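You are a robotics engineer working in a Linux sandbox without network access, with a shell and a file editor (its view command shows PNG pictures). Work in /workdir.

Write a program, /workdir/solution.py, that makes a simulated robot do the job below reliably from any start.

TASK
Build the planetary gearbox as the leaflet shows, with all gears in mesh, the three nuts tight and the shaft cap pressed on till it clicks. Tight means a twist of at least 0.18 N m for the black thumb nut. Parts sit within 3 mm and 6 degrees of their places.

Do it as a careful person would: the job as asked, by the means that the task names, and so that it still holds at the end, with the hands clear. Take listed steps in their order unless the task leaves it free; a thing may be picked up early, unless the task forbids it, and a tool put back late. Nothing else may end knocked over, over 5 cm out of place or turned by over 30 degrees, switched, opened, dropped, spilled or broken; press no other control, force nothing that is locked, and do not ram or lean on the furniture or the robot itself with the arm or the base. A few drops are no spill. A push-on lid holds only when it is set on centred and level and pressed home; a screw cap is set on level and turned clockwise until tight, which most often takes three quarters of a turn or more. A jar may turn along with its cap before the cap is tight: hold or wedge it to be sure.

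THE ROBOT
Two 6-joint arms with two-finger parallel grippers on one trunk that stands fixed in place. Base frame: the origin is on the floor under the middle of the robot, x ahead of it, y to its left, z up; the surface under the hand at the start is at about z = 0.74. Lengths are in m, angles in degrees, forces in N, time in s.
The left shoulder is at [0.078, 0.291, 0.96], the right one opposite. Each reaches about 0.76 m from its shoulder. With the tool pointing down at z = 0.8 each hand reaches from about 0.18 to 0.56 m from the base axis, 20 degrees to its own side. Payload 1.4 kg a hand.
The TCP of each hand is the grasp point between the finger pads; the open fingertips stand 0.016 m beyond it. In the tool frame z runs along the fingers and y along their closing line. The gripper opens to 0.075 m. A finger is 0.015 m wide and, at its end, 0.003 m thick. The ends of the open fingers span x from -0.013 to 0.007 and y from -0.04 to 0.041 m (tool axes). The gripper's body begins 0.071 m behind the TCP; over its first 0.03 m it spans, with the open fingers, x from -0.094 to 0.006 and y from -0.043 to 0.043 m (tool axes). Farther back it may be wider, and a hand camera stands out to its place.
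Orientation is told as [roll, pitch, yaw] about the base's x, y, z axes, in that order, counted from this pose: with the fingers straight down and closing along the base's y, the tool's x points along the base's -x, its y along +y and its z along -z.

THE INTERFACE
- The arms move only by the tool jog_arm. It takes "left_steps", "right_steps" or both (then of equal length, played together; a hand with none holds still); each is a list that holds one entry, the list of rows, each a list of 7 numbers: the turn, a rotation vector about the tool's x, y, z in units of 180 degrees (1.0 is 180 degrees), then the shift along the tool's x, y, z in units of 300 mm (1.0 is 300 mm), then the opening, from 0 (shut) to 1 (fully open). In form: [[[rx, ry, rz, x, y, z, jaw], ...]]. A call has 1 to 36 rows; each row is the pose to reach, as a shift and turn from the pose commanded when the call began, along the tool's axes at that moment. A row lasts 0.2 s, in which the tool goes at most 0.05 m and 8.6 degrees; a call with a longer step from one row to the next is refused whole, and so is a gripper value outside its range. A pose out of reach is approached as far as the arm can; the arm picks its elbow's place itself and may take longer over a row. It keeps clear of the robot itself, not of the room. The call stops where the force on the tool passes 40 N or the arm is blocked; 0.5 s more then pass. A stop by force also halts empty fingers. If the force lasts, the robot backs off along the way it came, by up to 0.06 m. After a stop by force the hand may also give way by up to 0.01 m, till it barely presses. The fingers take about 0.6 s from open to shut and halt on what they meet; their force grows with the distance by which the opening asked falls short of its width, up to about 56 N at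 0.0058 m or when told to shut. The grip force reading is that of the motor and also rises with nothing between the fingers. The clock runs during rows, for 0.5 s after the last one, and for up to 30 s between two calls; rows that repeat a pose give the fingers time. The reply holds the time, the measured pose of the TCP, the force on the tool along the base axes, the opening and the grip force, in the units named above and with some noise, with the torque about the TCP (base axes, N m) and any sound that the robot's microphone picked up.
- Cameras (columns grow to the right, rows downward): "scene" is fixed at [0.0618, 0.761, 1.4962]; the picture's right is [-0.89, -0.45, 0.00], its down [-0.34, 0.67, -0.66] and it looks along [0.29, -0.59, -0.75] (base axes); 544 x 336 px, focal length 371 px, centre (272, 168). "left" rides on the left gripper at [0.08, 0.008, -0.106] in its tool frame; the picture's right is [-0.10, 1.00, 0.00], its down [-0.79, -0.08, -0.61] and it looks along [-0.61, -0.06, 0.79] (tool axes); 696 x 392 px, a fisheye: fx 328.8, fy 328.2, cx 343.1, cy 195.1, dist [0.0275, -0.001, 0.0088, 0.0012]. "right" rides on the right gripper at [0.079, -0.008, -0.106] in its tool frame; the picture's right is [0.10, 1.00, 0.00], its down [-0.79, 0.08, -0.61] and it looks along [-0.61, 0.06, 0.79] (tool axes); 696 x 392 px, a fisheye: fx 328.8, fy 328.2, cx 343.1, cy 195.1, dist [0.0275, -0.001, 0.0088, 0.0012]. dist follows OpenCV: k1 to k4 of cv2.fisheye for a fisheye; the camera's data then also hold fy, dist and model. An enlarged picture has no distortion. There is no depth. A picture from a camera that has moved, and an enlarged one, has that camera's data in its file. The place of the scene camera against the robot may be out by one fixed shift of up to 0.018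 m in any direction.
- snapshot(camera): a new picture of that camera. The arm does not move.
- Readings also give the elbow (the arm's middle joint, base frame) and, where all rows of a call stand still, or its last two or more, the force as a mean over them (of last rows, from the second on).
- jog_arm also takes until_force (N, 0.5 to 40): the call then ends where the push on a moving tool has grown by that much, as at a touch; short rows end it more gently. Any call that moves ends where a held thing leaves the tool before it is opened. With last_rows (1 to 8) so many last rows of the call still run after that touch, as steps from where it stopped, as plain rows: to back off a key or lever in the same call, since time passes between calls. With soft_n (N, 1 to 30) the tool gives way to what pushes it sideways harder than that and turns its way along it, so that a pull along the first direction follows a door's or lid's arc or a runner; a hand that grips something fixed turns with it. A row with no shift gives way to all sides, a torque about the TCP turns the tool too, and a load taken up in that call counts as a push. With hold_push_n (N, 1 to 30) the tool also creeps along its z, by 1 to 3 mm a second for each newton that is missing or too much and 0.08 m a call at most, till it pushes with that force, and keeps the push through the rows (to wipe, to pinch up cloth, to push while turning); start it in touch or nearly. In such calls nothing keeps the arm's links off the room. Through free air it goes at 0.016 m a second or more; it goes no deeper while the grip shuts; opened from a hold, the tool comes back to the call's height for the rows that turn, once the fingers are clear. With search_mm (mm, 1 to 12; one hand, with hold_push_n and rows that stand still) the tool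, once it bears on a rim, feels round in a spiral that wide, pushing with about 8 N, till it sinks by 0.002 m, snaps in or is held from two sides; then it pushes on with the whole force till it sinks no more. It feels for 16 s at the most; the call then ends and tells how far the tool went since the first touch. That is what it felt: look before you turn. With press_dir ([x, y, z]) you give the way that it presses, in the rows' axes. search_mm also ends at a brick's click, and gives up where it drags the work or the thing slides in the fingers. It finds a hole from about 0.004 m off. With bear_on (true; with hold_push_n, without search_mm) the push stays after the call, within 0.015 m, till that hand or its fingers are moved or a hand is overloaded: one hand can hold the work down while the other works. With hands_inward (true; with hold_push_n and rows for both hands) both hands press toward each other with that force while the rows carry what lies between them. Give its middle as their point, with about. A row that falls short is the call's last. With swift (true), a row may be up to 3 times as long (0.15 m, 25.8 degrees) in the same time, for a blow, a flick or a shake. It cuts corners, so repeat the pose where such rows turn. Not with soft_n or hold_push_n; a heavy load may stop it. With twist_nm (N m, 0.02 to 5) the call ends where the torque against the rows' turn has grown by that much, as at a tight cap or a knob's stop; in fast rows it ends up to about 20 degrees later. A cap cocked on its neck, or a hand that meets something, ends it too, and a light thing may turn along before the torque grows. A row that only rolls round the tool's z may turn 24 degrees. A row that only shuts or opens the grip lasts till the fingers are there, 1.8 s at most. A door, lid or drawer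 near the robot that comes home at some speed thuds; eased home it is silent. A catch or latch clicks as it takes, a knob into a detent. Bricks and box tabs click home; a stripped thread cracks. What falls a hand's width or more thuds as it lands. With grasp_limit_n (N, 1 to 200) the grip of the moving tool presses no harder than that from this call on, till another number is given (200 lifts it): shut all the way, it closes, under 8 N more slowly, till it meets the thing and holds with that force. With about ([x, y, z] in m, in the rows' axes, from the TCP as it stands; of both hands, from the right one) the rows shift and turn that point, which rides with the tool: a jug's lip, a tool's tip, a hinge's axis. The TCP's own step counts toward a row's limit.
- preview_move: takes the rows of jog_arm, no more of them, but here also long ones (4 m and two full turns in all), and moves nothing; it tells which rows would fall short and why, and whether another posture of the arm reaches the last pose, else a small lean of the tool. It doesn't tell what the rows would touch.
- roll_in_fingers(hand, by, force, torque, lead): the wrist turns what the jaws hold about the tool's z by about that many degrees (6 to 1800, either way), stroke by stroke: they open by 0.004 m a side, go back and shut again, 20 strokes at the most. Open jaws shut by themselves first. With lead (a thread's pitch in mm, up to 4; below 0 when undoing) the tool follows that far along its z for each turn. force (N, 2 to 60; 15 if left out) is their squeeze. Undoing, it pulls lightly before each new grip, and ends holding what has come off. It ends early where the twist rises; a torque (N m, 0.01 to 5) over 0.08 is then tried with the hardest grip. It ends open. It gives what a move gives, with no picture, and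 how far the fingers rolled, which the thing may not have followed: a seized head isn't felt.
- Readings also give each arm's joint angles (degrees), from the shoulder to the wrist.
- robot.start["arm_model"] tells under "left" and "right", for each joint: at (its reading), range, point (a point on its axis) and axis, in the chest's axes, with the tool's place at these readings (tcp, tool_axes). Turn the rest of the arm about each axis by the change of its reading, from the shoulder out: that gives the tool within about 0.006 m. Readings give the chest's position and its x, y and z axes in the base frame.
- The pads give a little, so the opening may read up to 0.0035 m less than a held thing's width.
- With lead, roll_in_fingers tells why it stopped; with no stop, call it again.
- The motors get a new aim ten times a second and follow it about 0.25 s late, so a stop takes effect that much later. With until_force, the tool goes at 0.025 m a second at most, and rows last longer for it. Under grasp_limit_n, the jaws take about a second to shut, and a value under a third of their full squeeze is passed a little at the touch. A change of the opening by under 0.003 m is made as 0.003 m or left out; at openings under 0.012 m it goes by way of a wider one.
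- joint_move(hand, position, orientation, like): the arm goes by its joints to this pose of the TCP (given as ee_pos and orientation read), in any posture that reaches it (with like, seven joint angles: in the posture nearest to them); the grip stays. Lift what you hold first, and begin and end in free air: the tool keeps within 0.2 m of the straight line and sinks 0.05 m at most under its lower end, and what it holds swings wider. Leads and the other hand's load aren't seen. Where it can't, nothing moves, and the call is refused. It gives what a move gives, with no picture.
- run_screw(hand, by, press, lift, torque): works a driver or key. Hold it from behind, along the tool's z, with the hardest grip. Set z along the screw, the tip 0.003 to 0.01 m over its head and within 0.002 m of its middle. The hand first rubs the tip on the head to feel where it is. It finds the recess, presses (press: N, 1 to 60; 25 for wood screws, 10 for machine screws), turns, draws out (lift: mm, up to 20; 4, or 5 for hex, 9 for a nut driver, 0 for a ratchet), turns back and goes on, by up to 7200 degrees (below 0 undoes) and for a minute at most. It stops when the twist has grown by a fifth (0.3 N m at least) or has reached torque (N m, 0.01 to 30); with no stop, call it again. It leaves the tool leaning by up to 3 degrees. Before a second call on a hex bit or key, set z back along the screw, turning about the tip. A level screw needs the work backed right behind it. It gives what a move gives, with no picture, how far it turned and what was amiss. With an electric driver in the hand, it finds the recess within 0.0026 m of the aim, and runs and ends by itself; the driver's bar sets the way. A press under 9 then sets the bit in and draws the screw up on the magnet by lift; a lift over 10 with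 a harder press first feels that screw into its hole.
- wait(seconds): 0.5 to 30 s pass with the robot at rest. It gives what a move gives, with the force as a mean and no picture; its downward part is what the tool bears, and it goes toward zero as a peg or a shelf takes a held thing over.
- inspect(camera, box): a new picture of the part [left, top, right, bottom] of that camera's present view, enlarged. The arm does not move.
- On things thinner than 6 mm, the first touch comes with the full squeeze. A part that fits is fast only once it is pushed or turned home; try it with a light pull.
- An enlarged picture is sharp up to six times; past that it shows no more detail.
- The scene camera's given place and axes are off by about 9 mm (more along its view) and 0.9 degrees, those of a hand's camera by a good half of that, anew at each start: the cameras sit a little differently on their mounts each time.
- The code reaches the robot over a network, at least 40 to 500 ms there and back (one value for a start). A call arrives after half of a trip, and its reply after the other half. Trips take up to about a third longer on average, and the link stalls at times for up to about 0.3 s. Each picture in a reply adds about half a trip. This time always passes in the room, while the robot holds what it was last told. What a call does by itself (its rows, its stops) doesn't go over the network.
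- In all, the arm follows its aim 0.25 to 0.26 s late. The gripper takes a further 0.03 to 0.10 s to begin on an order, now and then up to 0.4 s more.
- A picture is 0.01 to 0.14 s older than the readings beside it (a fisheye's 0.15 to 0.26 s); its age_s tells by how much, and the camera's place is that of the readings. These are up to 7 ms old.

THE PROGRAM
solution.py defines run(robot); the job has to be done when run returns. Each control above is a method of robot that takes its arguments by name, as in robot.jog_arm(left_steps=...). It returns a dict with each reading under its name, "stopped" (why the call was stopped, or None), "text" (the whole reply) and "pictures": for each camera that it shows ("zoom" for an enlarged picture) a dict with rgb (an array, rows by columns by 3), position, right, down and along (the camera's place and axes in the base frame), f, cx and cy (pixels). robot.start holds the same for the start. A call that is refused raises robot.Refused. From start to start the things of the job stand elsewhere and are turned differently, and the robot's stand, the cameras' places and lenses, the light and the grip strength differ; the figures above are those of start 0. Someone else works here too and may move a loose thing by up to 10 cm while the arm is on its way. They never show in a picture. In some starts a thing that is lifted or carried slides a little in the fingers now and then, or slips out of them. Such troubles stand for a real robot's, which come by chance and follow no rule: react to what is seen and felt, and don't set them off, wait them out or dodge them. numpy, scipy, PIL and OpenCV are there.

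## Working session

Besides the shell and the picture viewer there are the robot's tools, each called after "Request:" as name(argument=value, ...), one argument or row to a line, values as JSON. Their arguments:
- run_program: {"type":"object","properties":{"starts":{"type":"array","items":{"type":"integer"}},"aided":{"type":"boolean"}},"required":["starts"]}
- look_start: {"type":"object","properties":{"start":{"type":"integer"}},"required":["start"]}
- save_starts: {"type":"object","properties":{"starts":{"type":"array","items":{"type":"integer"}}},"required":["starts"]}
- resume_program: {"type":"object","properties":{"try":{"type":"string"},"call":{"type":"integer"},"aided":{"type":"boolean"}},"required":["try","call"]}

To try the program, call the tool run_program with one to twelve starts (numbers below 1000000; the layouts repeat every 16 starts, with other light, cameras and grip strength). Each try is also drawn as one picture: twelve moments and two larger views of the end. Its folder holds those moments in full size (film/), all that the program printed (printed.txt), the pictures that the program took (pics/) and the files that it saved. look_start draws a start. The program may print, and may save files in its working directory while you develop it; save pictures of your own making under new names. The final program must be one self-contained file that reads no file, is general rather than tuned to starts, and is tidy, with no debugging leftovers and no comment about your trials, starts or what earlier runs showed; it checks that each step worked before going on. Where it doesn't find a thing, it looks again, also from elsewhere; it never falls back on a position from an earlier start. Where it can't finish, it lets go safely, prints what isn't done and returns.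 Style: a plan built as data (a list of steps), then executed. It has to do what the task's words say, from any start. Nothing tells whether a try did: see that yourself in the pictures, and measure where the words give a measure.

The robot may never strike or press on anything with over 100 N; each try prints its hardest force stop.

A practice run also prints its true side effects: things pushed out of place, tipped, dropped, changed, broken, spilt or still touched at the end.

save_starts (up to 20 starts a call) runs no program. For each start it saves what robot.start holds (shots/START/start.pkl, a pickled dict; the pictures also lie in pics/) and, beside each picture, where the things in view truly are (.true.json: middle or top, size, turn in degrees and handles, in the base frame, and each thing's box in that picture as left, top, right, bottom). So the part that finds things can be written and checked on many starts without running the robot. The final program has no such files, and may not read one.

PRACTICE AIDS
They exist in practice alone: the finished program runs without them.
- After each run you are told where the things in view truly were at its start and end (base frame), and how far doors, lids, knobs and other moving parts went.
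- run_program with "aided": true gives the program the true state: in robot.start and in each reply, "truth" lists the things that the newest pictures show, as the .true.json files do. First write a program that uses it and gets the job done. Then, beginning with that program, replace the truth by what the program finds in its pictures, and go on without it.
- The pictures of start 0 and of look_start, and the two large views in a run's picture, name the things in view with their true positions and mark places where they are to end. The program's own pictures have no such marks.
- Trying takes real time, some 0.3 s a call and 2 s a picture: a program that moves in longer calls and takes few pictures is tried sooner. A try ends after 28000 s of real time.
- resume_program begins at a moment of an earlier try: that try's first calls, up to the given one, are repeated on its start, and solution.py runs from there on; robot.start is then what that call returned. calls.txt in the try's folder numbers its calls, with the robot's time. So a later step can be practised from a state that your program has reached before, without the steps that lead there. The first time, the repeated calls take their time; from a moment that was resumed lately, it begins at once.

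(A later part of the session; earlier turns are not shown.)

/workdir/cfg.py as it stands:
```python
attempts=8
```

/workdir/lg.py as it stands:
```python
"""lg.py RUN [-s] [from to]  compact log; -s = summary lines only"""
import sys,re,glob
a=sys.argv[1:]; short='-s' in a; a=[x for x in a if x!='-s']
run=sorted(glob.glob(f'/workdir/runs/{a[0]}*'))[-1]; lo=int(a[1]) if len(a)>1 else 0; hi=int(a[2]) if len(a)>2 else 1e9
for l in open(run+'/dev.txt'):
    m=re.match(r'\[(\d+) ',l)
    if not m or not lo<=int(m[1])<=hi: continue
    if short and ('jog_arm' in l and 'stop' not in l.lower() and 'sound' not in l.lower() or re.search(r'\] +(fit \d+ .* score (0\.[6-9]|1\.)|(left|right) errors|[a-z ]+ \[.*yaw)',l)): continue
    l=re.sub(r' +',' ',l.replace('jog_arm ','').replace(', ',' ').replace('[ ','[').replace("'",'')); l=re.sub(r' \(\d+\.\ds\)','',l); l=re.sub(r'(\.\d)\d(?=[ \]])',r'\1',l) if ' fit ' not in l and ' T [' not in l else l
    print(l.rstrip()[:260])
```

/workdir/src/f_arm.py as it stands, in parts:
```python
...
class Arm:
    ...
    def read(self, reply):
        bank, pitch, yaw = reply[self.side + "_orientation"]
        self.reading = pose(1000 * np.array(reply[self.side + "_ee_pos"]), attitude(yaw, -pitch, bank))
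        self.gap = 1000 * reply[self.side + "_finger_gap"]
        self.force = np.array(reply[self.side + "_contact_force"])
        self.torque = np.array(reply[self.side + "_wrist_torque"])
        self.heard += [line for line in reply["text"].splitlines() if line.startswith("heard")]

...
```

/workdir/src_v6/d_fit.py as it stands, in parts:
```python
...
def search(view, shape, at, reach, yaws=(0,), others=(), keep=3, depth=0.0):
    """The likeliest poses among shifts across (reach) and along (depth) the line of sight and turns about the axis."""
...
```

Request:
run_program(
  starts=[80,83,88,94,84,91,90,82,85,81,87,95],
)

```text
start 80: the program ran to its end; ended at 1617 s after 696 calls; force stops 0; side effects: none; picture: runs/037_start80/film.png
truly, at the start (base frame, m): gearbox base middle [0.459, 0.153, 0.795], turned -80.0 degrees; red planet carrier middle [0.34, 0.321, 0.758], turned -81.0 degrees; yellow planet carrier middle [0.511, 0.327, 0.767], turned -106.0 degrees; ring gear middle [0.36, 0.48, 0.758], turned -119.0 degrees; planet gear middle [0.337, -0.01, 0.753], turned -90.0 degrees; planet gear middle [0.337, -0.078, 0.753], turned -73.0 degrees; planet gear middle [0.337, -0.146, 0.753], turned -56.0 degrees; ring gear middle [0.509, 0.492, 0.758], turned -91.0 degrees; planet gear middle [0.405, -0.014, 0.753], turned -81.0 degrees; planet gear middle [0.405, -0.082, 0.753], turned -64.0 degrees; planet gear middle [0.405, -0.15, 0.753], turned -47.0 degrees; sun gear middle [0.34, -0.22, 0.767], turned -90.0 degrees; gearbox bridge middle [0.512, -0.185, 0.748], turned -82.0 degrees; crank handle middle [0.551, -0.073, 0.76], turned -148.0 degrees; white spacer middle [0.404, 0.389, 0.749], turned -91.0 degrees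; white spacer middle [0.425, 0.341, 0.749], turned -91.0 degrees
truly, at the end (base frame, m): gearbox base middle [0.368, 0.154, 0.795], turned -86.0 degrees; red planet carrier middle [0.361, 0.153, 0.768], turned -81.0 degrees; yellow planet carrier middle [0.365, 0.161, 0.787], turned -158.0 degrees; ring gear middle [0.376, 0.156, 0.778], turned -86.0 degrees; planet gear middle [0.379, 0.183, 0.773], turned -126.0 degrees; planet gear middle [0.357, 0.182, 0.801], turned -32.0 degrees; planet gear middle [0.398, 0.15, 0.801], turned -3.0 degrees; ring gear middle [0.365, 0.147, 0.806], turned 154.0 degrees; planet gear middle [0.387, 0.131, 0.773], turned -65.0 degrees; planet gear middle [0.338, 0.15, 0.773], turned -157.0 degrees; planet gear middle [0.349, 0.131, 0.801], turned -61.0 degrees; sun gear middle [0.368, 0.155, 0.815], turned -133.0 degrees; gearbox bridge middle [0.384, 0.155, 0.824], turned -86.0 degrees; crank handle middle [0.357, 0.143, 0.844], turned -134.0 degrees; white spacer middle [0.341, 0.099, 0.759], turned -73.0 degrees; white spacer middle [0.334, 0.207, 0.759], turned -67.0 degrees
165 the lower ring gear : the ring isn't seen where it was
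steps done 26 of 26 cpu 268

start 83: the program ran to its end; ended at 1602 s after 717 calls; force stops 0; side effects: none; picture: runs/037_start83/film.png
truly, at the start (base frame, m): gearbox base middle [0.381, 0.171, 0.795], turned -8.0 degrees; red planet carrier middle [0.299, 0.358, 0.758], turned -81.0 degrees; yellow planet carrier middle [0.469, 0.364, 0.767], turned -106.0 degrees; ring gear middle [0.318, 0.517, 0.758], turned -119.0 degrees; planet gear middle [0.287, -0.01, 0.753], turned -90.0 degrees; planet gear middle [0.287, -0.078, 0.753], turned -73.0 degrees; planet gear middle [0.287, -0.146, 0.753], turned -56.0 degrees; ring gear middle [0.467, 0.53, 0.758], turned -91.0 degrees; planet gear middle [0.355, -0.014, 0.753], turned -81.0 degrees; planet gear middle [0.355, -0.082, 0.753], turned -64.0 degrees; planet gear middle [0.355, -0.15, 0.753], turned -47.0 degrees; sun gear middle [0.29, -0.22, 0.767], turned -90.0 degrees; gearbox bridge middle [0.462, -0.185, 0.748], turned -82.0 degrees; crank handle middle [0.489, -0.03, 0.76], turned -68.0 degrees; white spacer middle [0.362, 0.427, 0.749], turned -91.0 degrees; white spacer middle [0.384, 0.378, 0.749], turned -91.0 degrees
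truly, at the end (base frame, m): gearbox base middle [0.349, 0.176, 0.795], turned -33.0 degrees; red planet carrier middle [0.345, 0.17, 0.768], turned -33.0 degrees; yellow planet carrier middle [0.353, 0.182, 0.787], turned 147.0 degrees; ring gear middle [0.352, 0.169, 0.806], turned -153.0 degrees; planet gear middle [0.335, 0.203, 0.773], turned -64.0 degrees; planet gear middle [0.333, 0.151, 0.773], turned 57.0 degrees; planet gear middle [0.365, 0.201, 0.801], turned 87.0 degrees; ring gear middle [0.341, 0.177, 0.778], turned 87.0 degrees; planet gear middle [0.379, 0.175, 0.773], turned -3.0 degrees; planet gear middle [0.362, 0.149, 0.801], turned -33.0 degrees; planet gear middle [0.319, 0.178, 0.801], turned -3.0 degrees; sun gear middle [0.349, 0.176, 0.815], turned 26.0 degrees; gearbox bridge middle [0.357, 0.189, 0.824], turned -33.0 degrees; crank handle middle [0.348, 0.16, 0.844], turned -94.0 degrees; white spacer middle [0.287, 0.178, 0.759], turned -173.0 degrees; white spacer middle [0.377, 0.121, 0.759], turned 123.0 degrees
229 a lower planet : the planet isn't seen where it was
steps done 26 of 26 cpu 210

start 88: the program ran to its end; ended at 1581 s after 756 calls; force stops 0; side effects: none; picture: runs/037_start88/film.png
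truly, at the start (base frame, m): gearbox base middle [0.365, 0.061, 0.795], turned 93.0 degrees; red planet carrier middle [0.307, 0.234, 0.758], turned -79.0 degrees; yellow planet carrier middle [0.477, 0.246, 0.767], turned -104.0 degrees; ring gear middle [0.321, 0.393, 0.758], turned -117.0 degrees; planet gear middle [0.304, -0.107, 0.753], turned -100.0 degrees; planet gear middle [0.292, -0.174, 0.753], turned -83.0 degrees; planet gear middle [0.28, -0.241, 0.753], turned -66.0 degrees; ring gear middle [0.47, 0.411, 0.758], turned -89.0 degrees; planet gear middle [0.37, -0.123, 0.753], turned -91.0 degrees; planet gear middle [0.358, -0.19, 0.753], turned -74.0 degrees; planet gear middle [0.346, -0.257, 0.753], turned -57.0 degrees; sun gear middle [0.27, -0.315, 0.767], turned -100.0 degrees; gearbox bridge middle [0.445, -0.311, 0.748], turned -92.0 degrees; crank handle middle [0.517, -0.207, 0.76], turned 122.0 degrees; white spacer middle [0.368, 0.304, 0.749], turned -89.0 degrees; white spacer middle [0.391, 0.257, 0.749], turned -89.0 degrees
truly, at the end (base frame, m): gearbox base middle [0.346, 0.074, 0.795], turned 86.0 degrees; red planet carrier middle [0.343, 0.081, 0.768], turned -156.0 degrees; yellow planet carrier middle [0.348, 0.082, 0.787], turned 168.0 degrees; ring gear middle [0.338, 0.075, 0.806], turned 86.0 degrees; planet gear middle [0.334, 0.102, 0.773], turned -59.0 degrees; planet gear middle [0.368, 0.055, 0.801], turned 102.0 degrees; planet gear middle [0.352, 0.104, 0.801], turned 72.0 degrees; ring gear middle [0.349, 0.067, 0.778], turned -154.0 degrees; planet gear middle [0.376, 0.071, 0.773], turned 179.0 degrees; planet gear middle [0.329, 0.051, 0.773], turned -120.0 degrees; planet gear middle [0.318, 0.065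, 0.801], turned -139.0 degrees; sun gear middle [0.346, 0.074, 0.815], turned 54.0 degrees; gearbox bridge middle [0.355, 0.088, 0.824], turned -34.0 degrees; crank handle middle [0.33, 0.076, 0.844], turned 175.0 degrees; white spacer middle [0.285, 0.079, 0.759], turned -9.0 degrees; white spacer middle [0.373, 0.019, 0.759], turned -69.0 degrees
112 standing the base within reach : the base has slipped from the fingers
steps done 26 of 26 cpu 237

start 94: the program ran to its end; ended at 1599 s after 714 calls; force stops 0; side effects: none; picture: runs/037_start94/film.png
truly, at the start (base frame, m): gearbox base middle [0.396, 0.097, 0.795], turned -85.0 degrees; red planet carrier middle [0.281, 0.307, 0.758], turned -89.0 degrees; yellow planet carrier middle [0.451, 0.289, 0.767], turned -114.0 degrees; ring gear middle [0.323, 0.462, 0.758], turned -127.0 degrees; planet gear middle [0.279, -0.063, 0.753], turned -89.0 degrees; planet gear middle [0.28, -0.131, 0.753], turned -72.0 degrees; planet gear middle [0.282, -0.199, 0.753], turned -55.0 degrees; ring gear middle [0.472, 0.453, 0.758], turned -99.0 degrees; planet gear middle [0.347, -0.066, 0.753], turned -80.0 degrees; planet gear middle [0.349, -0.134, 0.753], turned -63.0 degrees; planet gear middle [0.35, -0.202, 0.753], turned -46.0 degrees; sun gear middle [0.287, -0.273, 0.767], turned -89.0 degrees; gearbox bridge middle [0.458, -0.234, 0.748], turned -81.0 degrees; crank handle middle [0.494, -0.078, 0.76], turned -93.0 degrees; white spacer middle [0.353, 0.366, 0.749], turned -99.0 degrees; white spacer middle [0.368, 0.315, 0.749], turned -99.0 degrees
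truly, at the end (base frame, m): gearbox base middle [0.341, 0.096, 0.795], turned -106.0 degrees; red planet carrier middle [0.334, 0.1, 0.768], turned -117.0 degrees; yellow planet carrier middle [0.334, 0.1, 0.787], turned -122.0 degrees; ring gear middle [0.338, 0.104, 0.806], turned 14.0 degrees; planet gear middle [0.314, 0.11, 0.773], turned -55.0 degrees; planet gear middle [0.366, 0.113, 0.773], turned 6.0 degrees; planet gear middle [0.34, 0.067, 0.801], turned -76.0 degrees; ring gear middle [0.348, 0.094, 0.778], turned -106.0 degrees; planet gear middle [0.342, 0.067, 0.773], turned -114.0 degrees; planet gear middle [0.367, 0.111, 0.801], turned 45.0 degrees; planet gear middle [0.315, 0.112, 0.801], turned -16.0 degrees; sun gear middle [0.341, 0.096, 0.815], turned -138.0 degrees; gearbox bridge middle [0.337, 0.111, 0.824], turned 14.0 degrees; crank handle middle [0.344, 0.08, 0.844], turned -78.0 degrees; white spacer middle [0.327, 0.156, 0.759], turned 102.0 degrees; white spacer middle [0.295, 0.053, 0.759], turned -95.0 degrees
steps done 26 of 26 cpu 301

start 84: the program ran to its end; ended at 1871 s after 747 calls; force stops 0; side effects: none; picture: runs/037_start84/film.png
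truly, at the start (base frame, m): gearbox base middle [0.511, 0.107, 0.795], turned -160.0 degrees; red planet carrier middle [0.33, 0.287, 0.758], turned -81.0 degrees; yellow planet carrier middle [0.5, 0.292, 0.767], turned -106.0 degrees; ring gear middle [0.35, 0.446, 0.758], turned -119.0 degrees; planet gear middle [0.33, -0.057, 0.753], turned -94.0 degrees; planet gear middle [0.325, -0.125, 0.753], turned -77.0 degrees; planet gear middle [0.321, -0.192, 0.753], turned -60.0 degrees; ring gear middle [0.499, 0.457, 0.758], turned -91.0 degrees; planet gear middle [0.397, -0.065, 0.753], turned -85.0 degrees; planet gear middle [0.393, -0.133, 0.753], turned -68.0 degrees; planet gear middle [0.389, -0.201, 0.753], turned -51.0 degrees; sun gear middle [0.319, -0.267, 0.767], turned -94.0 degrees; gearbox bridge middle [0.494, -0.242, 0.748], turned -86.0 degrees; crank handle middle [0.543, -0.09, 0.76], turned -98.0 degrees; white spacer middle [0.394, 0.355, 0.749], turned -91.0 degrees; white spacer middle [0.415, 0.306, 0.749], turned -91.0 degrees
truly, at the end (base frame, m): gearbox base middle [0.343, 0.106, 0.795], turned -167.0 degrees; red planet carrier middle [0.341, 0.114, 0.768], turned -168.0 degrees; yellow planet carrier middle [0.335, 0.109, 0.787], turned -110.0 degrees; ring gear middle [0.344, 0.099, 0.778], turned -167.0 degrees; planet gear middle [0.371, 0.097, 0.773], turned -47.0 degrees; planet gear middle [0.365, 0.126, 0.801], turned 48.0 degrees; planet gear middle [0.314, 0.116, 0.801], turned -163.0 degrees; ring gear middle [0.344, 0.099, 0.806], turned -167.0 degrees; planet gear middle [0.336, 0.136, 0.773], turned -106.0 degrees; planet gear middle [0.32, 0.086, 0.773], turned -107.0 degrees; planet gear middle [0.348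, 0.077, 0.801], turned -44.0 degrees; sun gear middle [0.343, 0.106, 0.815], turned -176.0 degrees; gearbox bridge middle [0.353, 0.117, 0.824], turned -47.0 degrees; crank handle middle [0.352, 0.093, 0.844], turned -56.0 degrees; white spacer middle [0.284, 0.125, 0.759], turned -28.0 degrees; white spacer middle [0.388, 0.148, 0.759], turned -5.0 degrees
steps done 26 of 26 cpu 218

start 91: the program ran to its end; ended at 1564 s after 745 calls; force stops 0; side effects: none; picture: runs/037_start91/film.png
truly, at the start (base frame, m): gearbox base middle [0.416, 0.053, 0.795], turned -95.0 degrees; red planet carrier middle [0.304, 0.283, 0.758], turned -80.0 degrees; yellow planet carrier middle [0.474, 0.291, 0.767], turned -105.0 degrees; ring gear middle [0.322, 0.442, 0.758], turned -118.0 degrees; planet gear middle [0.287, -0.11, 0.753], turned -90.0 degrees; planet gear middle [0.287, -0.178, 0.753], turned -73.0 degrees; planet gear middle [0.287, -0.246, 0.753], turned -56.0 degrees; ring gear middle [0.471, 0.456, 0.758], turned -90.0 degrees; planet gear middle [0.355, -0.114, 0.753], turned -81.0 degrees; planet gear middle [0.355, -0.182, 0.753], turned -64.0 degrees; planet gear middle [0.355, -0.25, 0.753], turned -47.0 degrees; sun gear middle [0.29, -0.32, 0.767], turned -90.0 degrees; gearbox bridge middle [0.462, -0.285, 0.748], turned -82.0 degrees; crank handle middle [0.494, -0.127, 0.76], turned 161.0 degrees; white spacer middle [0.367, 0.352, 0.749], turned -90.0 degrees; white spacer middle [0.388, 0.304, 0.749], turned -90.0 degrees
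truly, at the end (base frame, m): gearbox base middle [0.344, 0.04, 0.795], turned -108.0 degrees; red planet carrier middle [0.344, 0.032, 0.768], turned -3.0 degrees; yellow planet carrier middle [0.349, 0.045, 0.787], turned 134.0 degrees; ring gear middle [0.341, 0.048, 0.806], turned 12.0 degrees; planet gear middle [0.37, 0.054, 0.773], turned 13.0 degrees; planet gear middle [0.365, 0.061, 0.801], turned -140.0 degrees; planet gear middle [0.315, 0.048, 0.801], turned 7.0 degrees; ring gear middle [0.351, 0.037, 0.778], turned -108.0 degrees; planet gear middle [0.319, 0.056, 0.773], turned -48.0 degrees; planet gear middle [0.351, 0.011, 0.801], turned -52.0 degrees; sun gear middle [0.343, 0.039, 0.815], turned 20.0 degrees; gearbox bridge middle [0.34, 0.055, 0.824], turned 12.0 degrees; crank handle middle [0.331, 0.05, 0.844], turned 140.0 degrees; white spacer middle [0.33, 0.1, 0.759], turned -132.0 degrees; white spacer middle [0.403, 0.021, 0.759], turned -28.0 degrees; white spacer middle [0.298, -0.001, 0.759], turned -87.0 degrees
steps done 26 of 26 cpu 201

start 90: the program ran to its end; ended at 1547 s after 696 calls; force stops 0; side effects: none; picture: runs/037_start90/film.png
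truly, at the start (base frame, m): gearbox base middle [0.529, 0.043, 0.795], turned -97.0 degrees; red planet carrier middle [0.406, 0.23, 0.758], turned -78.0 degrees; yellow planet carrier middle [0.576, 0.244, 0.767], turned -103.0 degrees; ring gear middle [0.419, 0.39, 0.758], turned -116.0 degrees; planet gear middle [0.387, -0.11, 0.753], turned -90.0 degrees; planet gear middle [0.387, -0.178, 0.753], turned -73.0 degrees; planet gear middle [0.387, -0.246, 0.753], turned -56.0 degrees; ring gear middle [0.567, 0.409, 0.758], turned -88.0 degrees; planet gear middle [0.455, -0.114, 0.753], turned -81.0 degrees; planet gear middle [0.455, -0.182, 0.753], turned -64.0 degrees; planet gear middle [0.455, -0.25, 0.753], turned -47.0 degrees; sun gear middle [0.39, -0.32, 0.767], turned -90.0 degrees; gearbox bridge middle [0.562, -0.285, 0.748], turned -82.0 degrees; crank handle middle [0.602, -0.129, 0.76], turned -94.0 degrees; white spacer middle [0.466, 0.302, 0.749], turned -88.0 degrees; white spacer middle [0.49, 0.254, 0.749], turned -88.0 degrees
truly, at the end (base frame, m): gearbox base middle [0.426, 0.057, 0.795], turned -111.0 degrees; red planet carrier middle [0.419, 0.06, 0.768], turned -110.0 degrees; yellow planet carrier middle [0.424, 0.065, 0.787], turned -167.0 degrees; ring gear middle [0.433, 0.055, 0.778], turned -111.0 degrees; planet gear middle [0.449, 0.077, 0.773], turned -173.0 degrees; planet gear middle [0.454, 0.048, 0.801], turned -27.0 degrees; planet gear middle [0.403, 0.037, 0.801], turned -119.0 degrees; ring gear middle [0.419, 0.053, 0.806], turned 129.0 degrees; planet gear middle [0.398, 0.068, 0.773], turned -83.0 degrees; planet gear middle [0.419, 0.087, 0.801], turned 121.0 degrees; sun gear middle [0.426, 0.057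, 0.815], turned -8.0 degrees; gearbox bridge middle [0.44, 0.052, 0.824], turned -111.0 degrees; crank handle middle [0.416, 0.044, 0.844], turned -128.0 degrees; white spacer middle [0.484, 0.035, 0.759], turned -33.0 degrees; white spacer middle [0.417, 0.118, 0.759], turned -100.0 degrees; white spacer middle [0.377, 0.018, 0.759], turned -125.0 degrees
361 the bridge : the bridge isn't seen where it was
steps done 26 of 26 cpu 256

start 82: the program ran to its end; ended at 1683 s after 786 calls; force stops 0; side effects: none; picture: runs/037_start82/film.png
truly, at the start (base frame, m): gearbox base middle [0.342, 0.107, 0.795], turned 15.0 degrees; red planet carrier middle [0.258, 0.319, 0.758], turned -80.0 degrees; yellow planet carrier middle [0.428, 0.326, 0.767], turned -105.0 degrees; ring gear middle [0.276, 0.479, 0.758], turned -118.0 degrees; planet gear middle [0.237, -0.06, 0.753], turned -90.0 degrees; planet gear middle [0.237, -0.128, 0.753], turned -73.0 degrees; planet gear middle [0.237, -0.196, 0.753], turned -56.0 degrees; ring gear middle [0.425, 0.491, 0.758], turned -90.0 degrees; planet gear middle [0.305, -0.064, 0.753], turned -81.0 degrees; planet gear middle [0.305, -0.132, 0.753], turned -64.0 degrees; planet gear middle [0.305, -0.2, 0.753], turned -47.0 degrees; sun gear middle [0.24, -0.27, 0.767], turned -90.0 degrees; gearbox bridge middle [0.412, -0.235, 0.748], turned -82.0 degrees; crank handle middle [0.44, -0.076, 0.76], turned -70.0 degrees; white spacer middle [0.321, 0.388, 0.749], turned -90.0 degrees; white spacer middle [0.342, 0.34, 0.749], turned -90.0 degrees
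truly, at the end (base frame, m): gearbox base middle [0.333, 0.115, 0.795], turned 22.0 degrees; red planet carrier middle [0.338, 0.109, 0.768], turned 37.0 degrees; yellow planet carrier middle [0.327, 0.119, 0.787], turned -124.0 degrees; ring gear middle [0.33, 0.123, 0.806], turned 22.0 degrees; planet gear middle [0.331, 0.086, 0.801], turned -108.0 degrees; planet gear middle [0.344, 0.143, 0.773], turned 79.0 degrees; planet gear middle [0.308, 0.132, 0.801], turned -109.0 degrees; ring gear middle [0.341, 0.114, 0.778], turned -98.0 degrees; planet gear middle [0.303, 0.111, 0.773], turned -161.0 degrees; planet gear middle [0.351, 0.092, 0.773], turned -41.0 degrees; planet gear middle [0.36, 0.128, 0.801], turned 43.0 degrees; sun gear middle [0.333, 0.115, 0.815], turned -140.0 degrees; gearbox bridge middle [0.327, 0.13, 0.824], turned 22.0 degrees; crank handle middle [0.336, 0.099, 0.844], turned -80.0 degrees; white spacer middle [0.311, 0.173, 0.759], turned 113.0 degrees; black thumb nut middle [0.395, 0.106, 0.835], turned -121.0 degrees
233 a lower planet : the planet has tipped in the fingers
324 the yellow carrier : the yellow carrier isn't seen where it was
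steps done 26 of 26 cpu 288

start 85: the program ran to its end; ended at 1882 s after 725 calls; force stops 0; side effects: none; picture: runs/037_start85/film.png
truly, at the start (base frame, m): gearbox base middle [0.58, 0.16, 0.795], turned -19.0 degrees; red planet carrier middle [0.38, 0.371, 0.758], turned -87.0 degrees; yellow planet carrier middle [0.55, 0.359, 0.767], turned -112.0 degrees; ring gear middle [0.417, 0.528, 0.758], turned -125.0 degrees; planet gear middle [0.384, -0.012, 0.753], turned -92.0 degrees; planet gear middle [0.382, -0.08, 0.753], turned -75.0 degrees; planet gear middle [0.38, -0.148, 0.753], turned -58.0 degrees; ring gear middle [0.566, 0.524, 0.758], turned -97.0 degrees; planet gear middle [0.452, -0.018, 0.753], turned -83.0 degrees; planet gear middle [0.45, -0.086, 0.753], turned -66.0 degrees; planet gear middle [0.448, -0.154, 0.753], turned -49.0 degrees; sun gear middle [0.38, -0.222, 0.767], turned -92.0 degrees; gearbox bridge middle [0.554, -0.192, 0.748], turned -84.0 degrees; crank handle middle [0.591, -0.041, 0.76], turned 6.0 degrees; white spacer middle [0.451, 0.433, 0.749], turned -97.0 degrees; white spacer middle [0.467, 0.382, 0.749], turned -97.0 degrees
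truly, at the end (base frame, m): gearbox base middle [0.412, 0.163, 0.795], turned -23.0 degrees; red planet carrier middle [0.407, 0.169, 0.768], turned -141.0 degrees; yellow planet carrier middle [0.414, 0.171, 0.787], turned 162.0 degrees; ring gear middle [0.416, 0.157, 0.778], turned -143.0 degrees; planet gear middle [0.441, 0.168, 0.773], turned -55.0 degrees; planet gear middle [0.393, 0.187, 0.773], turned -26.0 degrees; planet gear middle [0.421, 0.192, 0.801], turned -92.0 degrees; ring gear middle [0.416, 0.157, 0.806], turned -143.0 degrees; planet gear middle [0.4, 0.136, 0.773], turned 34.0 degrees; planet gear middle [0.382, 0.157, 0.801], turned 27.0 degrees; planet gear middle [0.432, 0.141, 0.801], turned -33.0 degrees; sun gear middle [0.412, 0.164, 0.815], turned -154.0 degrees; gearbox bridge middle [0.421, 0.151, 0.824], turned -143.0 degrees; crank handle middle [0.426, 0.155, 0.844], turned -33.0 degrees; white spacer middle [0.35, 0.156, 0.759], turned 171.0 degrees; white spacer middle [0.436, 0.221, 0.759], turned -20.0 degrees
184 a lower planet : the planet doesn't lie as it did
steps done 26 of 26 cpu 299

start 81: the program ran to its end; ended at 1574 s after 698 calls; force stops 0; side effects: none; picture: runs/037_start81/film.png
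truly, at the start (base frame, m): gearbox base middle [0.427, 0.047, 0.795], turned -104.0 degrees; red planet carrier middle [0.292, 0.272, 0.758], turned -84.0 degrees; yellow planet carrier middle [0.462, 0.268, 0.767], turned -109.0 degrees; ring gear middle [0.32, 0.43, 0.758], turned -122.0 degrees; planet gear middle [0.287, -0.11, 0.753], turned -90.0 degrees; planet gear middle [0.287, -0.178, 0.753], turned -73.0 degrees; planet gear middle [0.287, -0.246, 0.753], turned -56.0 degrees; ring gear middle [0.47, 0.433, 0.758], turned -94.0 degrees; planet gear middle [0.355, -0.114, 0.753], turned -81.0 degrees; planet gear middle [0.355, -0.182, 0.753], turned -64.0 degrees; planet gear middle [0.355, -0.25, 0.753], turned -47.0 degrees; sun gear middle [0.29, -0.32, 0.767], turned -90.0 degrees; gearbox bridge middle [0.462, -0.285, 0.748], turned -82.0 degrees; crank handle middle [0.515, -0.128, 0.76], turned 121.0 degrees; white spacer middle [0.359, 0.337, 0.749], turned -94.0 degrees; white spacer middle [0.377, 0.287, 0.749], turned -94.0 degrees
truly, at the end (base frame, m): gearbox base middle [0.324, 0.043, 0.795], turned -113.0 degrees; red planet carrier middle [0.326, 0.036, 0.768], turned 17.0 degrees; yellow planet carrier middle [0.329, 0.049, 0.787], turned 139.0 degrees; ring gear middle [0.323, 0.051, 0.806], turned 7.0 degrees; planet gear middle [0.344, 0.066, 0.773], turned 15.0 degrees; planet gear middle [0.294, 0.049, 0.801], turned 161.0 degrees; planet gear middle [0.333, 0.015, 0.801], turned -49.0 degrees; ring gear middle [0.331, 0.04, 0.778], turned -113.0 degrees; planet gear middle [0.333, 0.015, 0.773], turned 105.0 degrees; planet gear middle [0.343, 0.066, 0.801], turned -108.0 degrees; sun gear middle [0.324, 0.043, 0.815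], turned 27.0 degrees; gearbox bridge middle [0.322, 0.059, 0.824], turned 7.0 degrees; crank handle middle [0.31, 0.052, 0.844], turned 147.0 degrees; white spacer middle [0.316, 0.105, 0.759], turned -92.0 degrees; white spacer middle [0.381, 0.019, 0.759], turned -34.0 degrees; white spacer middle [0.274, 0.006, 0.759], turned -95.0 degrees
steps done 26 of 26 cpu 237

start 87: the program ran to its end; ended at 1852 s after 736 calls; force stops 0; side effects: none; picture: runs/037_start87/film.png
truly, at the start (base frame, m): gearbox base middle [0.487, 0.207, 0.795], turned -95.0 degrees; red planet carrier middle [0.33, 0.434, 0.758], turned -90.0 degrees; yellow planet carrier middle [0.499, 0.414, 0.767], turned -115.0 degrees; ring gear middle [0.374, 0.589, 0.758], turned -128.0 degrees; planet gear middle [0.33, 0.037, 0.753], turned -90.0 degrees; planet gear middle [0.33, -0.031, 0.753], turned -73.0 degrees; planet gear middle [0.329, -0.099, 0.753], turned -56.0 degrees; ring gear middle [0.523, 0.577, 0.758], turned -100.0 degrees; planet gear middle [0.398, 0.033, 0.753], turned -81.0 degrees; planet gear middle [0.398, -0.035, 0.753], turned -64.0 degrees; planet gear middle [0.397, -0.103, 0.753], turned -47.0 degrees; sun gear middle [0.332, -0.173, 0.767], turned -90.0 degrees; gearbox bridge middle [0.504, -0.139, 0.748], turned -82.0 degrees; crank handle middle [0.558, -0.01, 0.76], turned 49.0 degrees; white spacer middle [0.403, 0.492, 0.749], turned -100.0 degrees; white spacer middle [0.417, 0.441, 0.749], turned -100.0 degrees
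truly, at the end (base frame, m): gearbox base middle [0.37, 0.212, 0.795], turned -78.0 degrees; red planet carrier middle [0.363, 0.211, 0.768], turned -77.0 degrees; yellow planet carrier middle [0.365, 0.218, 0.787], turned -136.0 degrees; ring gear middle [0.368, 0.205, 0.778], turned 162.0 degrees; planet gear middle [0.362, 0.183, 0.801], turned -109.0 degrees; planet gear middle [0.379, 0.241, 0.773], turned -78.0 degrees; planet gear middle [0.399, 0.219, 0.801], turned 40.0 degrees; ring gear middle [0.368, 0.205, 0.806], turned 162.0 degrees; planet gear middle [0.39, 0.191, 0.773], turned -48.0 degrees; planet gear middle [0.341, 0.206, 0.773], turned 41.0 degrees; planet gear middle [0.35, 0.234, 0.801], turned -49.0 degrees; sun gear middle [0.37, 0.212, 0.815], turned -73.0 degrees; gearbox bridge middle [0.385, 0.216, 0.824], turned -78.0 degrees; crank handle middle [0.382, 0.225, 0.844], turned 47.0 degrees; white spacer middle [0.328, 0.258, 0.759], turned 106.0 degrees; white spacer middle [0.431, 0.226, 0.759], turned -17.0 degrees
242 a lower planet : the planet can't be brought to its seat as it is held
steps done 26 of 26 cpu 222

start 95: the program ran to its end; ended at 1841 s after 708 calls; force stops 0; side effects: none; picture: runs/037_start95/film.png
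truly, at the start (base frame, m): gearbox base middle [0.419, 0.213, 0.795], turned 82.0 degrees; red planet carrier middle [0.354, 0.374, 0.758], turned -80.0 degrees; yellow planet carrier middle [0.524, 0.382, 0.767], turned -105.0 degrees; ring gear middle [0.371, 0.533, 0.758], turned -118.0 degrees; planet gear middle [0.337, 0.04, 0.753], turned -90.0 degrees; planet gear middle [0.337, -0.028, 0.753], turned -73.0 degrees; planet gear middle [0.337, -0.096, 0.753], turned -56.0 degrees; ring gear middle [0.52, 0.547, 0.758], turned -90.0 degrees; planet gear middle [0.405, 0.036, 0.753], turned -81.0 degrees; planet gear middle [0.405, -0.032, 0.753], turned -64.0 degrees; planet gear middle [0.405, -0.1, 0.753], turned -47.0 degrees; sun gear middle [0.34, -0.17, 0.767], turned -90.0 degrees; gearbox bridge middle [0.512, -0.135, 0.748], turned -82.0 degrees; crank handle middle [0.547, 0.013, 0.76], turned -4.0 degrees; white spacer middle [0.416, 0.443, 0.749], turned -90.0 degrees; white spacer middle [0.438, 0.395, 0.749], turned -90.0 degrees
truly, at the end (base frame, m): gearbox base middle [0.372, 0.215, 0.795], turned 94.0 degrees; red planet carrier middle [0.367, 0.221, 0.768], turned -143.0 degrees; yellow planet carrier middle [0.364, 0.213, 0.787], turned -77.0 degrees; ring gear middle [0.376, 0.209, 0.778], turned -146.0 degrees; planet gear middle [0.36, 0.187, 0.773], turned 59.0 degrees; planet gear middle [0.401, 0.218, 0.773], turned 2.0 degrees; planet gear middle [0.38, 0.243, 0.801], turned -70.0 degrees; ring gear middle [0.376, 0.209, 0.806], turned -145.0 degrees; planet gear middle [0.354, 0.239, 0.773], turned -119.0 degrees; planet gear middle [0.342, 0.209, 0.801], turned 19.0 degrees; planet gear middle [0.392, 0.193, 0.801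], turned -10.0 degrees; sun gear middle [0.372, 0.215, 0.815], turned -25.0 degrees; gearbox bridge middle [0.378, 0.229, 0.824], turned -25.0 degrees; crank handle middle [0.387, 0.208, 0.844], turned -25.0 degrees; white spacer middle [0.407, 0.164, 0.759], turned -98.0 degrees; white spacer middle [0.398, 0.271, 0.759], turned -41.0 degrees
332 an upper planet : the planet isn't seen where it was
steps done 26 of 26 cpu 213
```

View /workdir/runs/037_start88/film.png

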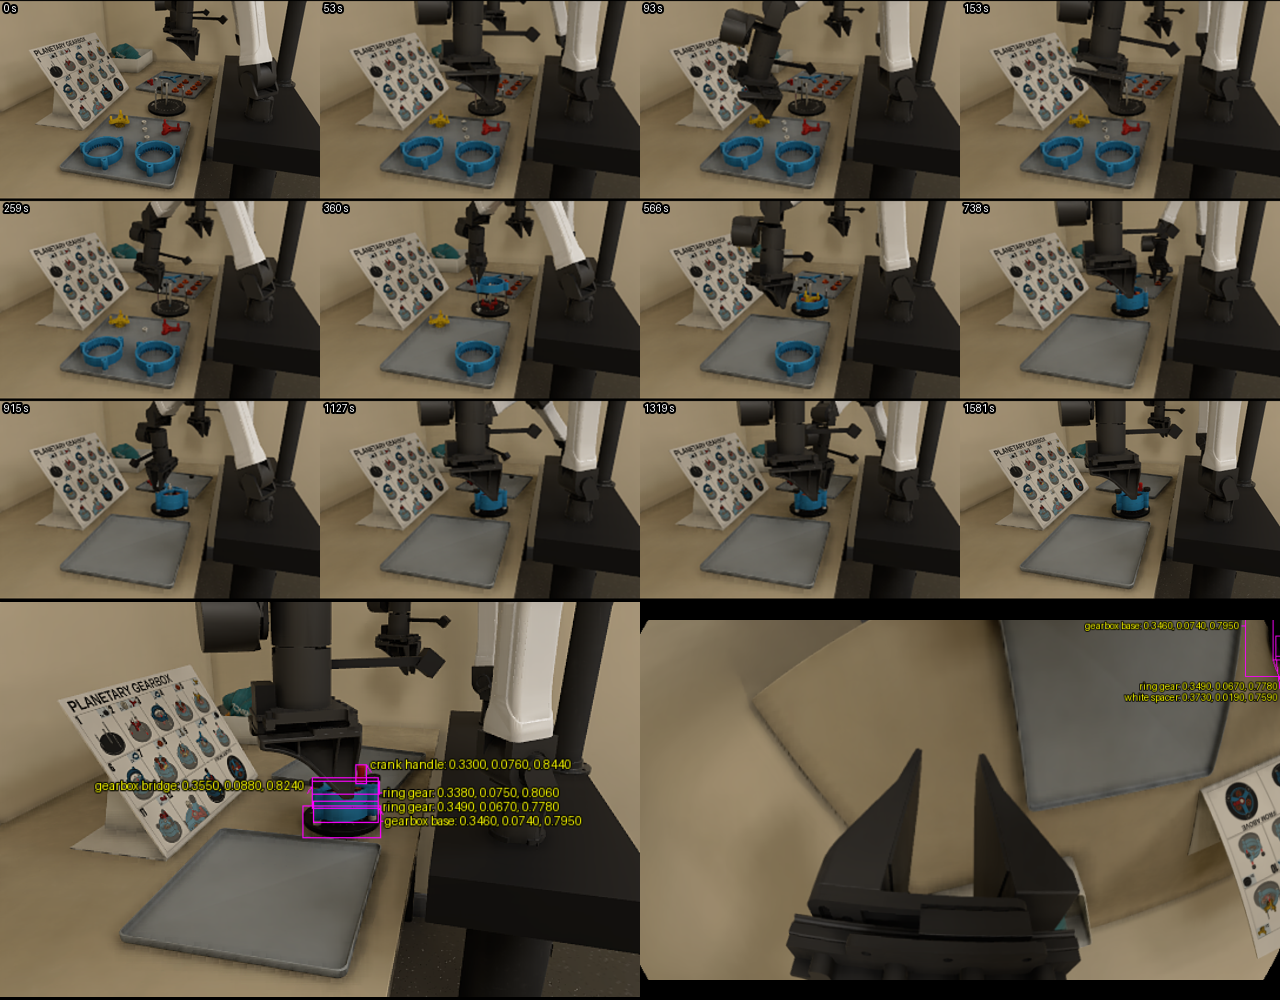

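```bash
cd /workdir; cp solution.py sol_037_dev.py; ls runs/037_start88 runs/037_start88/film | grep -v state_; for r in runs/037_*; do echo $r $(grep -c 'snap\b' $r/dev.txt) $(grep 'tight at' $r/dev.txt | sed 's/.*\[\(.*\)\]/\1/' | awk '{printf "%s ",$3}'); done; python lg.py 037_start88 106 122 | grep -vE ' crept|colour|errors| lag '
```

```text
runs/037_start88:
calls.txt
dev.txt
film
film.png
fits
pics
printed.txt
solution.py

runs/037_start88/film:
00_0s.png
01_53s.png
02_93s.png
03_153s.png
04_259s.png
05_360s.png
06_566s.png
07_738s.png
08_915s.png
09_1127s.png
10_1319s.png
11_1581s.png
runs/037_start80 1 87.61 88.08 87.84
runs/037_start81 1 87.52 87.79 87.33
runs/037_start82 1 87.6 87.98 87.28
runs/037_start83 1 87.56 87.54 87.86
runs/037_start84 1 87.74 87.49 87.03
runs/037_start85 1 87.37 87.71 87.92
runs/037_start87 1 87.59 87.94 87.78
runs/037_start88 1 87.39 87.21 87.29
runs/037_start90 1 87.64 87.65 87.32
runs/037_start91 1 87.33 87.23 87.46
runs/037_start94 1 88.52 88.14 88.08
runs/037_start95 1 87.54 87.97 87.46
[107 180s] left 15 [368.4 65. 891.8] [2.4 -9.4 31.8] F [0.0 -0.8 -0.1] T [0.01 0.01 -0.01] gap 23.2 0.0
[108 180s] fit 83 l base score 0.85 n 1016 d [-0.2 1.27 0.09 -0. -0.04 0.11] at [366.21 61.89 739.88] yaw -57.9
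[109 184s] left 9 {until_force: 30} [366.4 66.4 848.3] [2.6 -9.9 32.5] F [0.1 0.2 0.4] T [0.02 0.03 -0.01] gap 23.2 0.1
[110 185s] left 1 [367.5 66.1 848.6] [2.4 -9.9 32.6] F [-2.4 1.9 0.8] T [-0.15 -0.18 0.03] gap 7.7 58.8
[111 186s] left 4 [367.4 67.7 858.2] [3.0 -9.8 32.7] F [-0.5 0.1 -7.9] T [-0.03 0.01 0.0] gap 7.7 59.0
[112 188s] left 5 [333.7 65.6 860.4] [2.4 -9.3 19.1] F [1.2 -0.1 -0.2] T [-0.01 0.02 -0.01] gap 0.0 43.4 stopped in row 5 (left hand): the held thing left the tool; the commanded pose is now the measured one
[112 188s] TROUBLE Trouble(the base has slipped from the fingers)
[112 188s] STEP 1 standing the base within reach 1
[113 189s] left 1 [333.8 65.7 860.4] [2.4 -9.3 19.1] F [0.4 0.7 0.1] T [0.01 -0.03 -0.03] gap 8.1 0.0
[114 191s] left 5 [334. 66.2 889.1] [2.4 -9.3 19.2] F [0.2 -0.1 -1.9] T [-0.04 0.01 -0.01] gap 8.1 0.1
[115 194s] left 9 [262. 74.3 953.8] [1.7 -9.0 -12.0] F [2.2 -2.6 0.2] T [0.0 -0.05 0.04] gap 8.1 0.0
[117 194s] fit 84 l base score 0.82 n 1143 d [7.86 15.17 -2.78 -0.15 0.13 7.86] at [349.98 64.21 739.72] yaw -63.7
[117 194s] fit 85 l base score 0.83 n 1143 d [0. 0. -2.79 -0.14 0.14 -0. ] at [349.98 64.21 739.71] yaw -63.7
[117 194s] STEP 2 a spacer on a post
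[117 194s] WAY (left 10 31) cost 1.9 None
[118 208s] left 19 [366.9 308.3 792.5] [-2.5 -8.6 -84.8] F [-0.9 0.1 1.4] T [0.01 0.0 0.0] gap 31.0 0.0
[119 208s] fit 86 l spacer score 0.98 n 227 d [-0.9 -1.05 1.31 -0.21 0.03 0.23] at [369.47 303.62 743.84] yaw 4.4
[120 210s] left 8 {until_force: 30} [365.4 307.3 762.9] [-2.5 -8.6 -84.8] F [0.6 -0.1 1.0] T [-0.02 0.04 0.03] gap 31.0 0.1
[121 211s] left 1 [365.4 307.4 762.6] [-2.5 -8.6 -84.7] F [0.4 -0.1 1.6] T [-0.02 0.04 -0.01] gap 14.6 59.1
[122 214s] left 12 [365.1 308.1 878.4] [-2.6 -8.6 -84.7] F [0.4 -0.4 -1.1] T [-0.02 -0.05 -0.01] gap 14.6 59.2
```

```bash
cd /workdir; python lg.py 037_start82 226 244 | grep -vE ' crept|colour|errors| lag '; echo; python lg.py 037_start87 234 252 | grep -vE ' crept|colour|errors| lag '
```

```text
[227 448s] fit 155 r base score 0.80 n 873 d [0.44 -0.84 -1.07 -0.06 0.02 -0.05] at [329.94 107.65 738.44] yaw -5.0
[227 448s] fit 156 r red carrier score 0.77 n 649 d [-0.06 -0.02 -0.46 -0.04 -0.01 0.06] at [329.75 108.28 752.92] yaw 68.1
[227 448s] fit 157 r planet score 0.70 n 311 d [-0.11 0.3 -0.33 0.16 0.06 0. ] at [296.82 103.79 790.41] yaw 59.1
[227 448s] miss [-1.7 2.4 4.4 0.4 0.0 0.1]
[228 451s] right 6 [302.8 114.1 823.5] [-4.4 -9.2 164.6] F [-0.1 0.1 14.1] T [-0.21 0.48 0.03] gap 14.6 55.2
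[230 451s] fit 158 r base score 0.81 n 882 d [0.07 -0.32 -0.71 -0.07 -0.04 -0.02] at [329.94 107.99 738.74] yaw -5.0
[230 451s] fit 159 r red carrier score 0.78 n 616 d [-0.03 0.01 -0.28 -0.03 -0.01 0.05] at [329.87 108.3 753.02] yaw 68.1
[230 451s] fit 160 r planet score 0.59 n 307 d [-0.04 0.14 0.16 0.1 0.24 -0.09] at [298.74 103.97 789.52] yaw 58.8
[230 451s] fit 161 r planet score 0.72 n 316 d [-0.95 1.79 -0.47 4.28 1.99 0.65] at [296.85 104.04 788.9 ] yaw 59.6
[230 451s] miss [-1.6 2.6 2.9 4.8 2.2 0.7]
[231 455s] right 6 [304.7 114.5 813.4] [-5.5 -3.7 164.0] F [0.8 0.0 0.7] T [-0.03 0.07 0.0] gap 14.6 54.7
[233 455s] fit 162 r base score 0.85 n 947 d [-0.9 1.53 1.39 0.23 -0.03 0.08] at [329.24 109.93 740.8 ] yaw -4.9
[233 455s] fit 163 r red carrier score 0.75 n 553 d [0.3 -0.08 0.29 0.02 0. 4.05] at [329.6 108.86 753.49] yaw 72.2
[233 455s] fit 164 r planet score 0.53 n 316 d [-0.22 0.81 -0.43 0.31 0.12 0.1 ] at [302.17 102.52 776.49] yaw 59.2
[233 455s] fit 165 r planet score 0.70 n 329 d [-1.11 2.7 -0.57 7.16 2.41 1.19] at [300.09 102.73 776.34] yaw 60.3
[233 455s] TROUBLE Trouble(the planet has tipped in the fingers)
[233 455s] STEP 7 a lower planet 1
[234 458s] right 9 [306.6 115.3 892.3] [-5.6 -3.7 164.0] F [-0.3 0.4 -1.5] T [0.04 0.06 0.0] gap 14.6 55.3
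[235 462s] right 14 [306.8 -124.8 894. ] [-3.3 -9.8 100.1] F [1.2 1.6 -0.9] T [-0.03 -0.03 0.0] gap 14.6 55.3
[236 464s] right 7 [306.5 -123.5 794.5] [-3.5 -10.2 100.1] F [-3.4 -1.1 1.2] T [-0.02 -0.02 -0.01] gap 14.6 55.2
[237 466s] right 8 {until_force: 20} [306.5 -123. 778.3] [-3.5 -10.2 100.1] F [-2.8 -2.4 11.0] T [-0.08 0.09 0.02] gap 14.6 54.7
[238 467s] right 1 [306. -123.1 776.4] [-3.5 -10.3 100.0] F [-0.9 -0.6 2.8] T [-0.06 -0.01 0.01] gap 24.7 0.0
[239 470s] right 12 [307.5 -123. 892.6] [-4.1 -10.4 100.2] F [0.5 0.7 -0.8] T [0.0 -0.02 0.0] gap 24.7 0.0
[240 473s] right 13 [314.6 109.7 901.1] [-0.4 -13.5 55.2] F [-1.1 -3.1 0.3] T [-0.04 0.0 0.03] gap 24.7 0.0
[241 473s] fit 166 r base score 0.88 n 1299 d [-1.08 0.8 0.42 -0. -0.12 0.06] at [328.51 109.58 739.81] yaw -4.9
[242 476s] right 7 [313.1 110.7 904.7] [-0.7 -8.7 55.0] F [-3.2 -5.4 -2.0] T [0.0 -0.03 0.02] gap 24.7 0.2
[243 476s] fit 167 r red carrier score 0.74 n 662 d [0.67 0.4 0.35 -0.05 -0.07 0.17] at [329.04 109.77 753.63] yaw 72.3
[243 476s] WAY (left 10 25) cost 5.3 None
[244 511s] right 20 [274.4 -448.9 967.5] [-2.5 -3.4 -31.4] F [-4.4 1.6 -2.4] T [-0.01 -0.01 0.02] gap 24.7 0.0

[234 536s] left 11 [378.8 239.8 888.9] [-1.6 -10.1 -104.7] F [1.4 0.3 -0.7] T [-0.04 -0.04 0.01] gap 24.6 0.1
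[236 536s] fit 179 l base score 0.81 n 1415 d [-0.14 0.1 0.17 0.02 0.01 -0.04] at [367.88 209.43 739.52] yaw 13.5
[236 536s] fit 180 l red carrier score 0.71 n 436 d [-0.08 -0.04 0.16 0.03 -0.03 0.58] at [367.78 209.2 753.36] yaw -45.4
[236 536s] fit 181 l planet score 0.70 n 450 d [0.08 -0.24 -0.52 -0.1 -0.05 -0.63] at [375.78 237.8 762.73] yaw -17.7
[236 536s] sits planet [0.0 0. 0.0 -0.0 -0.0 -0. ]
[236 536s] STEP 9 a lower planet
[237 543s] left 18 [384.6 192.9 902.4] [0.2 10.8 -14.2] F [-3.6 1.2 -0.3] T [0.04 0.0 0.0] gap 24.6 0.0
[238 543s] fit 182 l red carrier score 0.79 n 470 d [-0.71 0.32 0.33 0.05 0.03 0.17] at [367.52 209.88 753.55] yaw -45.2
[238 543s] WAY (left 10 31) cost 0.0 None
[239 553s] left 19 [328.6 39.7 806.1] [-1.3 -10.7 -87.1] F [-0.5 0.2 2.1] T [0.04 -0.01 -0.01] gap 30.4 0.0
[240 553s] fit 183 l planet score 0.78 n 554 d [-1.63 -0.88 1.05 -0.07 0.02 -0.16] at [327.78 39.16 743.38] yaw -0.2
[241 557s] left 8 {until_force: 30} [325.9 38.3 773.2] [-1.3 -10.7 -87.3] F [-0.2 0.1 0.5] T [0.0 -0.01 0.0] gap 30.4 0.0
[242 558s] left 1 [325.4 37.8 773. ] [-1.3 -10.7 -87.5] F [0.4 0.2 2.5] T [0.01 0.04 -0.01] gap 14.8 54.3
[242 558s] TROUBLE Trouble("the planet cant be brought to its seat as it is held")
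[242 558s] STEP 9 a lower planet 1
[243 562s] left 13 [326.2 40.5 892.8] [-1.3 -10.7 -87.5] F [1.4 -0.7 -1.9] T [-0.01 -0.03 -0.02] gap 14.8 54.8
[244 566s] left 18 [335.3 437.2 890.2] [-0.9 -9.0 -57.2] F [-2.3 -1.1 -0.8] T [0.02 -0.06 0.05] gap 14.8 54.2
[245 569s] left 7 [334.7 439.6 789.9] [-1.4 -9.4 -57.0] F [-2.2 -1.1 1.8] T [0.0 0.03 0.02] gap 14.8 53.9
[246 571s] left 8 {until_force: 20} [333.9 438.4 771.3] [-1.5 -9.4 -57.2] F [-1.0 -0.2 1.8] T [-0.01 0.02 -0.05] gap 14.8 54.4
[247 573s] left 1 [334.2 437.9 771.4] [-1.5 -9.4 -57.3] F [-1.9 -0.1 0.7] T [-0.02 -0.02 0.01] gap 23.8 0.1
[248 576s] left 12 [334.4 435.2 890.5] [-1.9 -9.4 -57.2] F [1.7 0.8 -1.2] T [0.02 -0.01 0.01] gap 23.8 0.1
[249 579s] left 12 [389.1 190. 897.4] [0.1 10.9 -14.1] F [-3.6 1.1 -0.5] T [0.02 -0.04 -0.02] gap 23.8 0.1
[250 579s] fit 184 l base score 0.80 n 1429 d [-0.69 -0.35 0.26 -0.03 0.06 -0.13] at [367.36 209.1 739.55] yaw 13.4
[251 582s] left 5 [383. 192.2 902. ] [0.2 11.2 -14.1] F [2.8 -0.8 0.2] T [0.03 -0.03 0.0] gap 23.8 0.0
[252 582s] fit 185 l red carrier score 0.71 n 507 d [-0.22 0.35 0.61 0.04 -0.01 0.12] at [367.8 209.7 753.78] yaw -45.2
[252 582s] WAY (left 28 31) cost 2.9 None
```

```bash
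cd /workdir; cat > t48.py <<'E'
import re,glob,sys
for f in sorted(glob.glob(f'runs/{sys.argv[1]}*/dev.txt')):
    L=open(f).read().split('\n'); out=[]; cur=[]
    for i,l in enumerate(L):
        if 'twist_nm' in l and 'jog_arm' in l:
            T=re.search(r' T \[(.*?)\]',l)[1].split(','); F=re.search(r' F \[(.*?)\]',l)[1].split(','); last=(float(T[2]),float(F[2]),'stopped' in l)
        m=re.search(r'stroke (\d+) to go (\S+) by (\S+)',l)
        if m and int(m[2])<16: cur.append(f"{m[2]}:{last[0]:.2f}{'S' if last[2] else ''}/{last[1]:.0f}")
        if 'tight at' in l: out.append(' '.join(cur[-3:])); cur=[]
    print(f[5:16],' | '.join(out))
E
python t48.py 037
```

```text
037_start80 -14:0.27/18 -34:-0.06S/3 -39:-0.14S/4 | 2:0.17/27 -20:-0.12S/5 -35:-0.13S/3 | -14:0.24/23 -35:-0.09S/4 -41:-0.14S/0
037_start81 -20:0.32/24 -40:-0.07S/6 -46:-0.09S/2 | -14:0.20/14 -35:-0.06S/3 -40:-0.06S/-0 | -21:0.30/17 -41:-0.04S/3 -47:-0.05S/4
037_start82 -13:0.28/20 -34:-0.17S/4 -38:-0.13S/3 | -14:0.22/26 -34:-0.19S/9 -48:-0.07S/4 | -14:0.26/15 -35:-0.12S/4 -37:-0.13S/3
037_start83 -16:0.26/14 -37:-0.13S/3 -41:-0.15S/1 | -14:0.18/22 -36:-0.09S/4 -43:-0.12S/4 | -14:0.22/26 -35:-0.16S/16 -40:-0.10S/14
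037_start84 -14:0.32/21 -35:-0.03S/4 -44:-0.11S/1 | -21:0.25/13 -42:-0.11S/5 -47:-0.10S/4 | -14:0.20/14 -35:-0.06S/1 -43:-0.12S/0
037_start85 -14:0.25/16 -35:-0.10S/2 -39:-0.06S/3 | -14:0.27/20 -36:-0.11S/3 -40:-0.16S/0 | -14:0.27/23 -35:-0.11S/5 -40:-0.16S/2
037_start87 -14:0.24/16 -34:-0.12S/2 -39:-0.07S/2 | -34:0.23/19 -55:-0.05S/6 -62:-0.14S/3 | -14:0.21/16 -35:-0.06S/4 -45:-0.05S/3
037_start88 2:0.17/20 -20:-0.07S/3 -38:-0.05S/1 | -14:0.21/13 -34:-0.03S/1 -40:-0.10S/1 | -19:0.21/17 -39:-0.13S/4 -44:-0.11S/-0
037_start90 -20:0.21/14 -41:-0.05S/-0 -47:-0.12S/0 | 2:0.14/19 -20:-0.04S/2 -39:-0.12S/1 | -21:0.27/14 -41:-0.19S/2 -43:-0.07S/1
037_start91 -16:0.16/12 -37:-0.05S/3 -45:-0.06S/2 | -16:0.26/15 -37:-0.12S/5 -41:-0.12S/1 | -15:0.24/19 -36:-0.01S/2 -44:-0.08S/2
037_start94 -14:0.31/21 -34:-0.05S/2 -41:-0.14S/0 | 8:0.15/26 -14:-0.03S/10 -30:-0.01S/7 | 2:0.13/17 -19:-0.04S/3
037_start95 1:0.18/22 -20:-0.02S/2 -38:-0.07S/6 | -21:0.35/26 -42:-0.14S/10 -45:-0.12S/12 | 7:0.15/23 -14:-0.07S/2 -31:-0.17S/1
```

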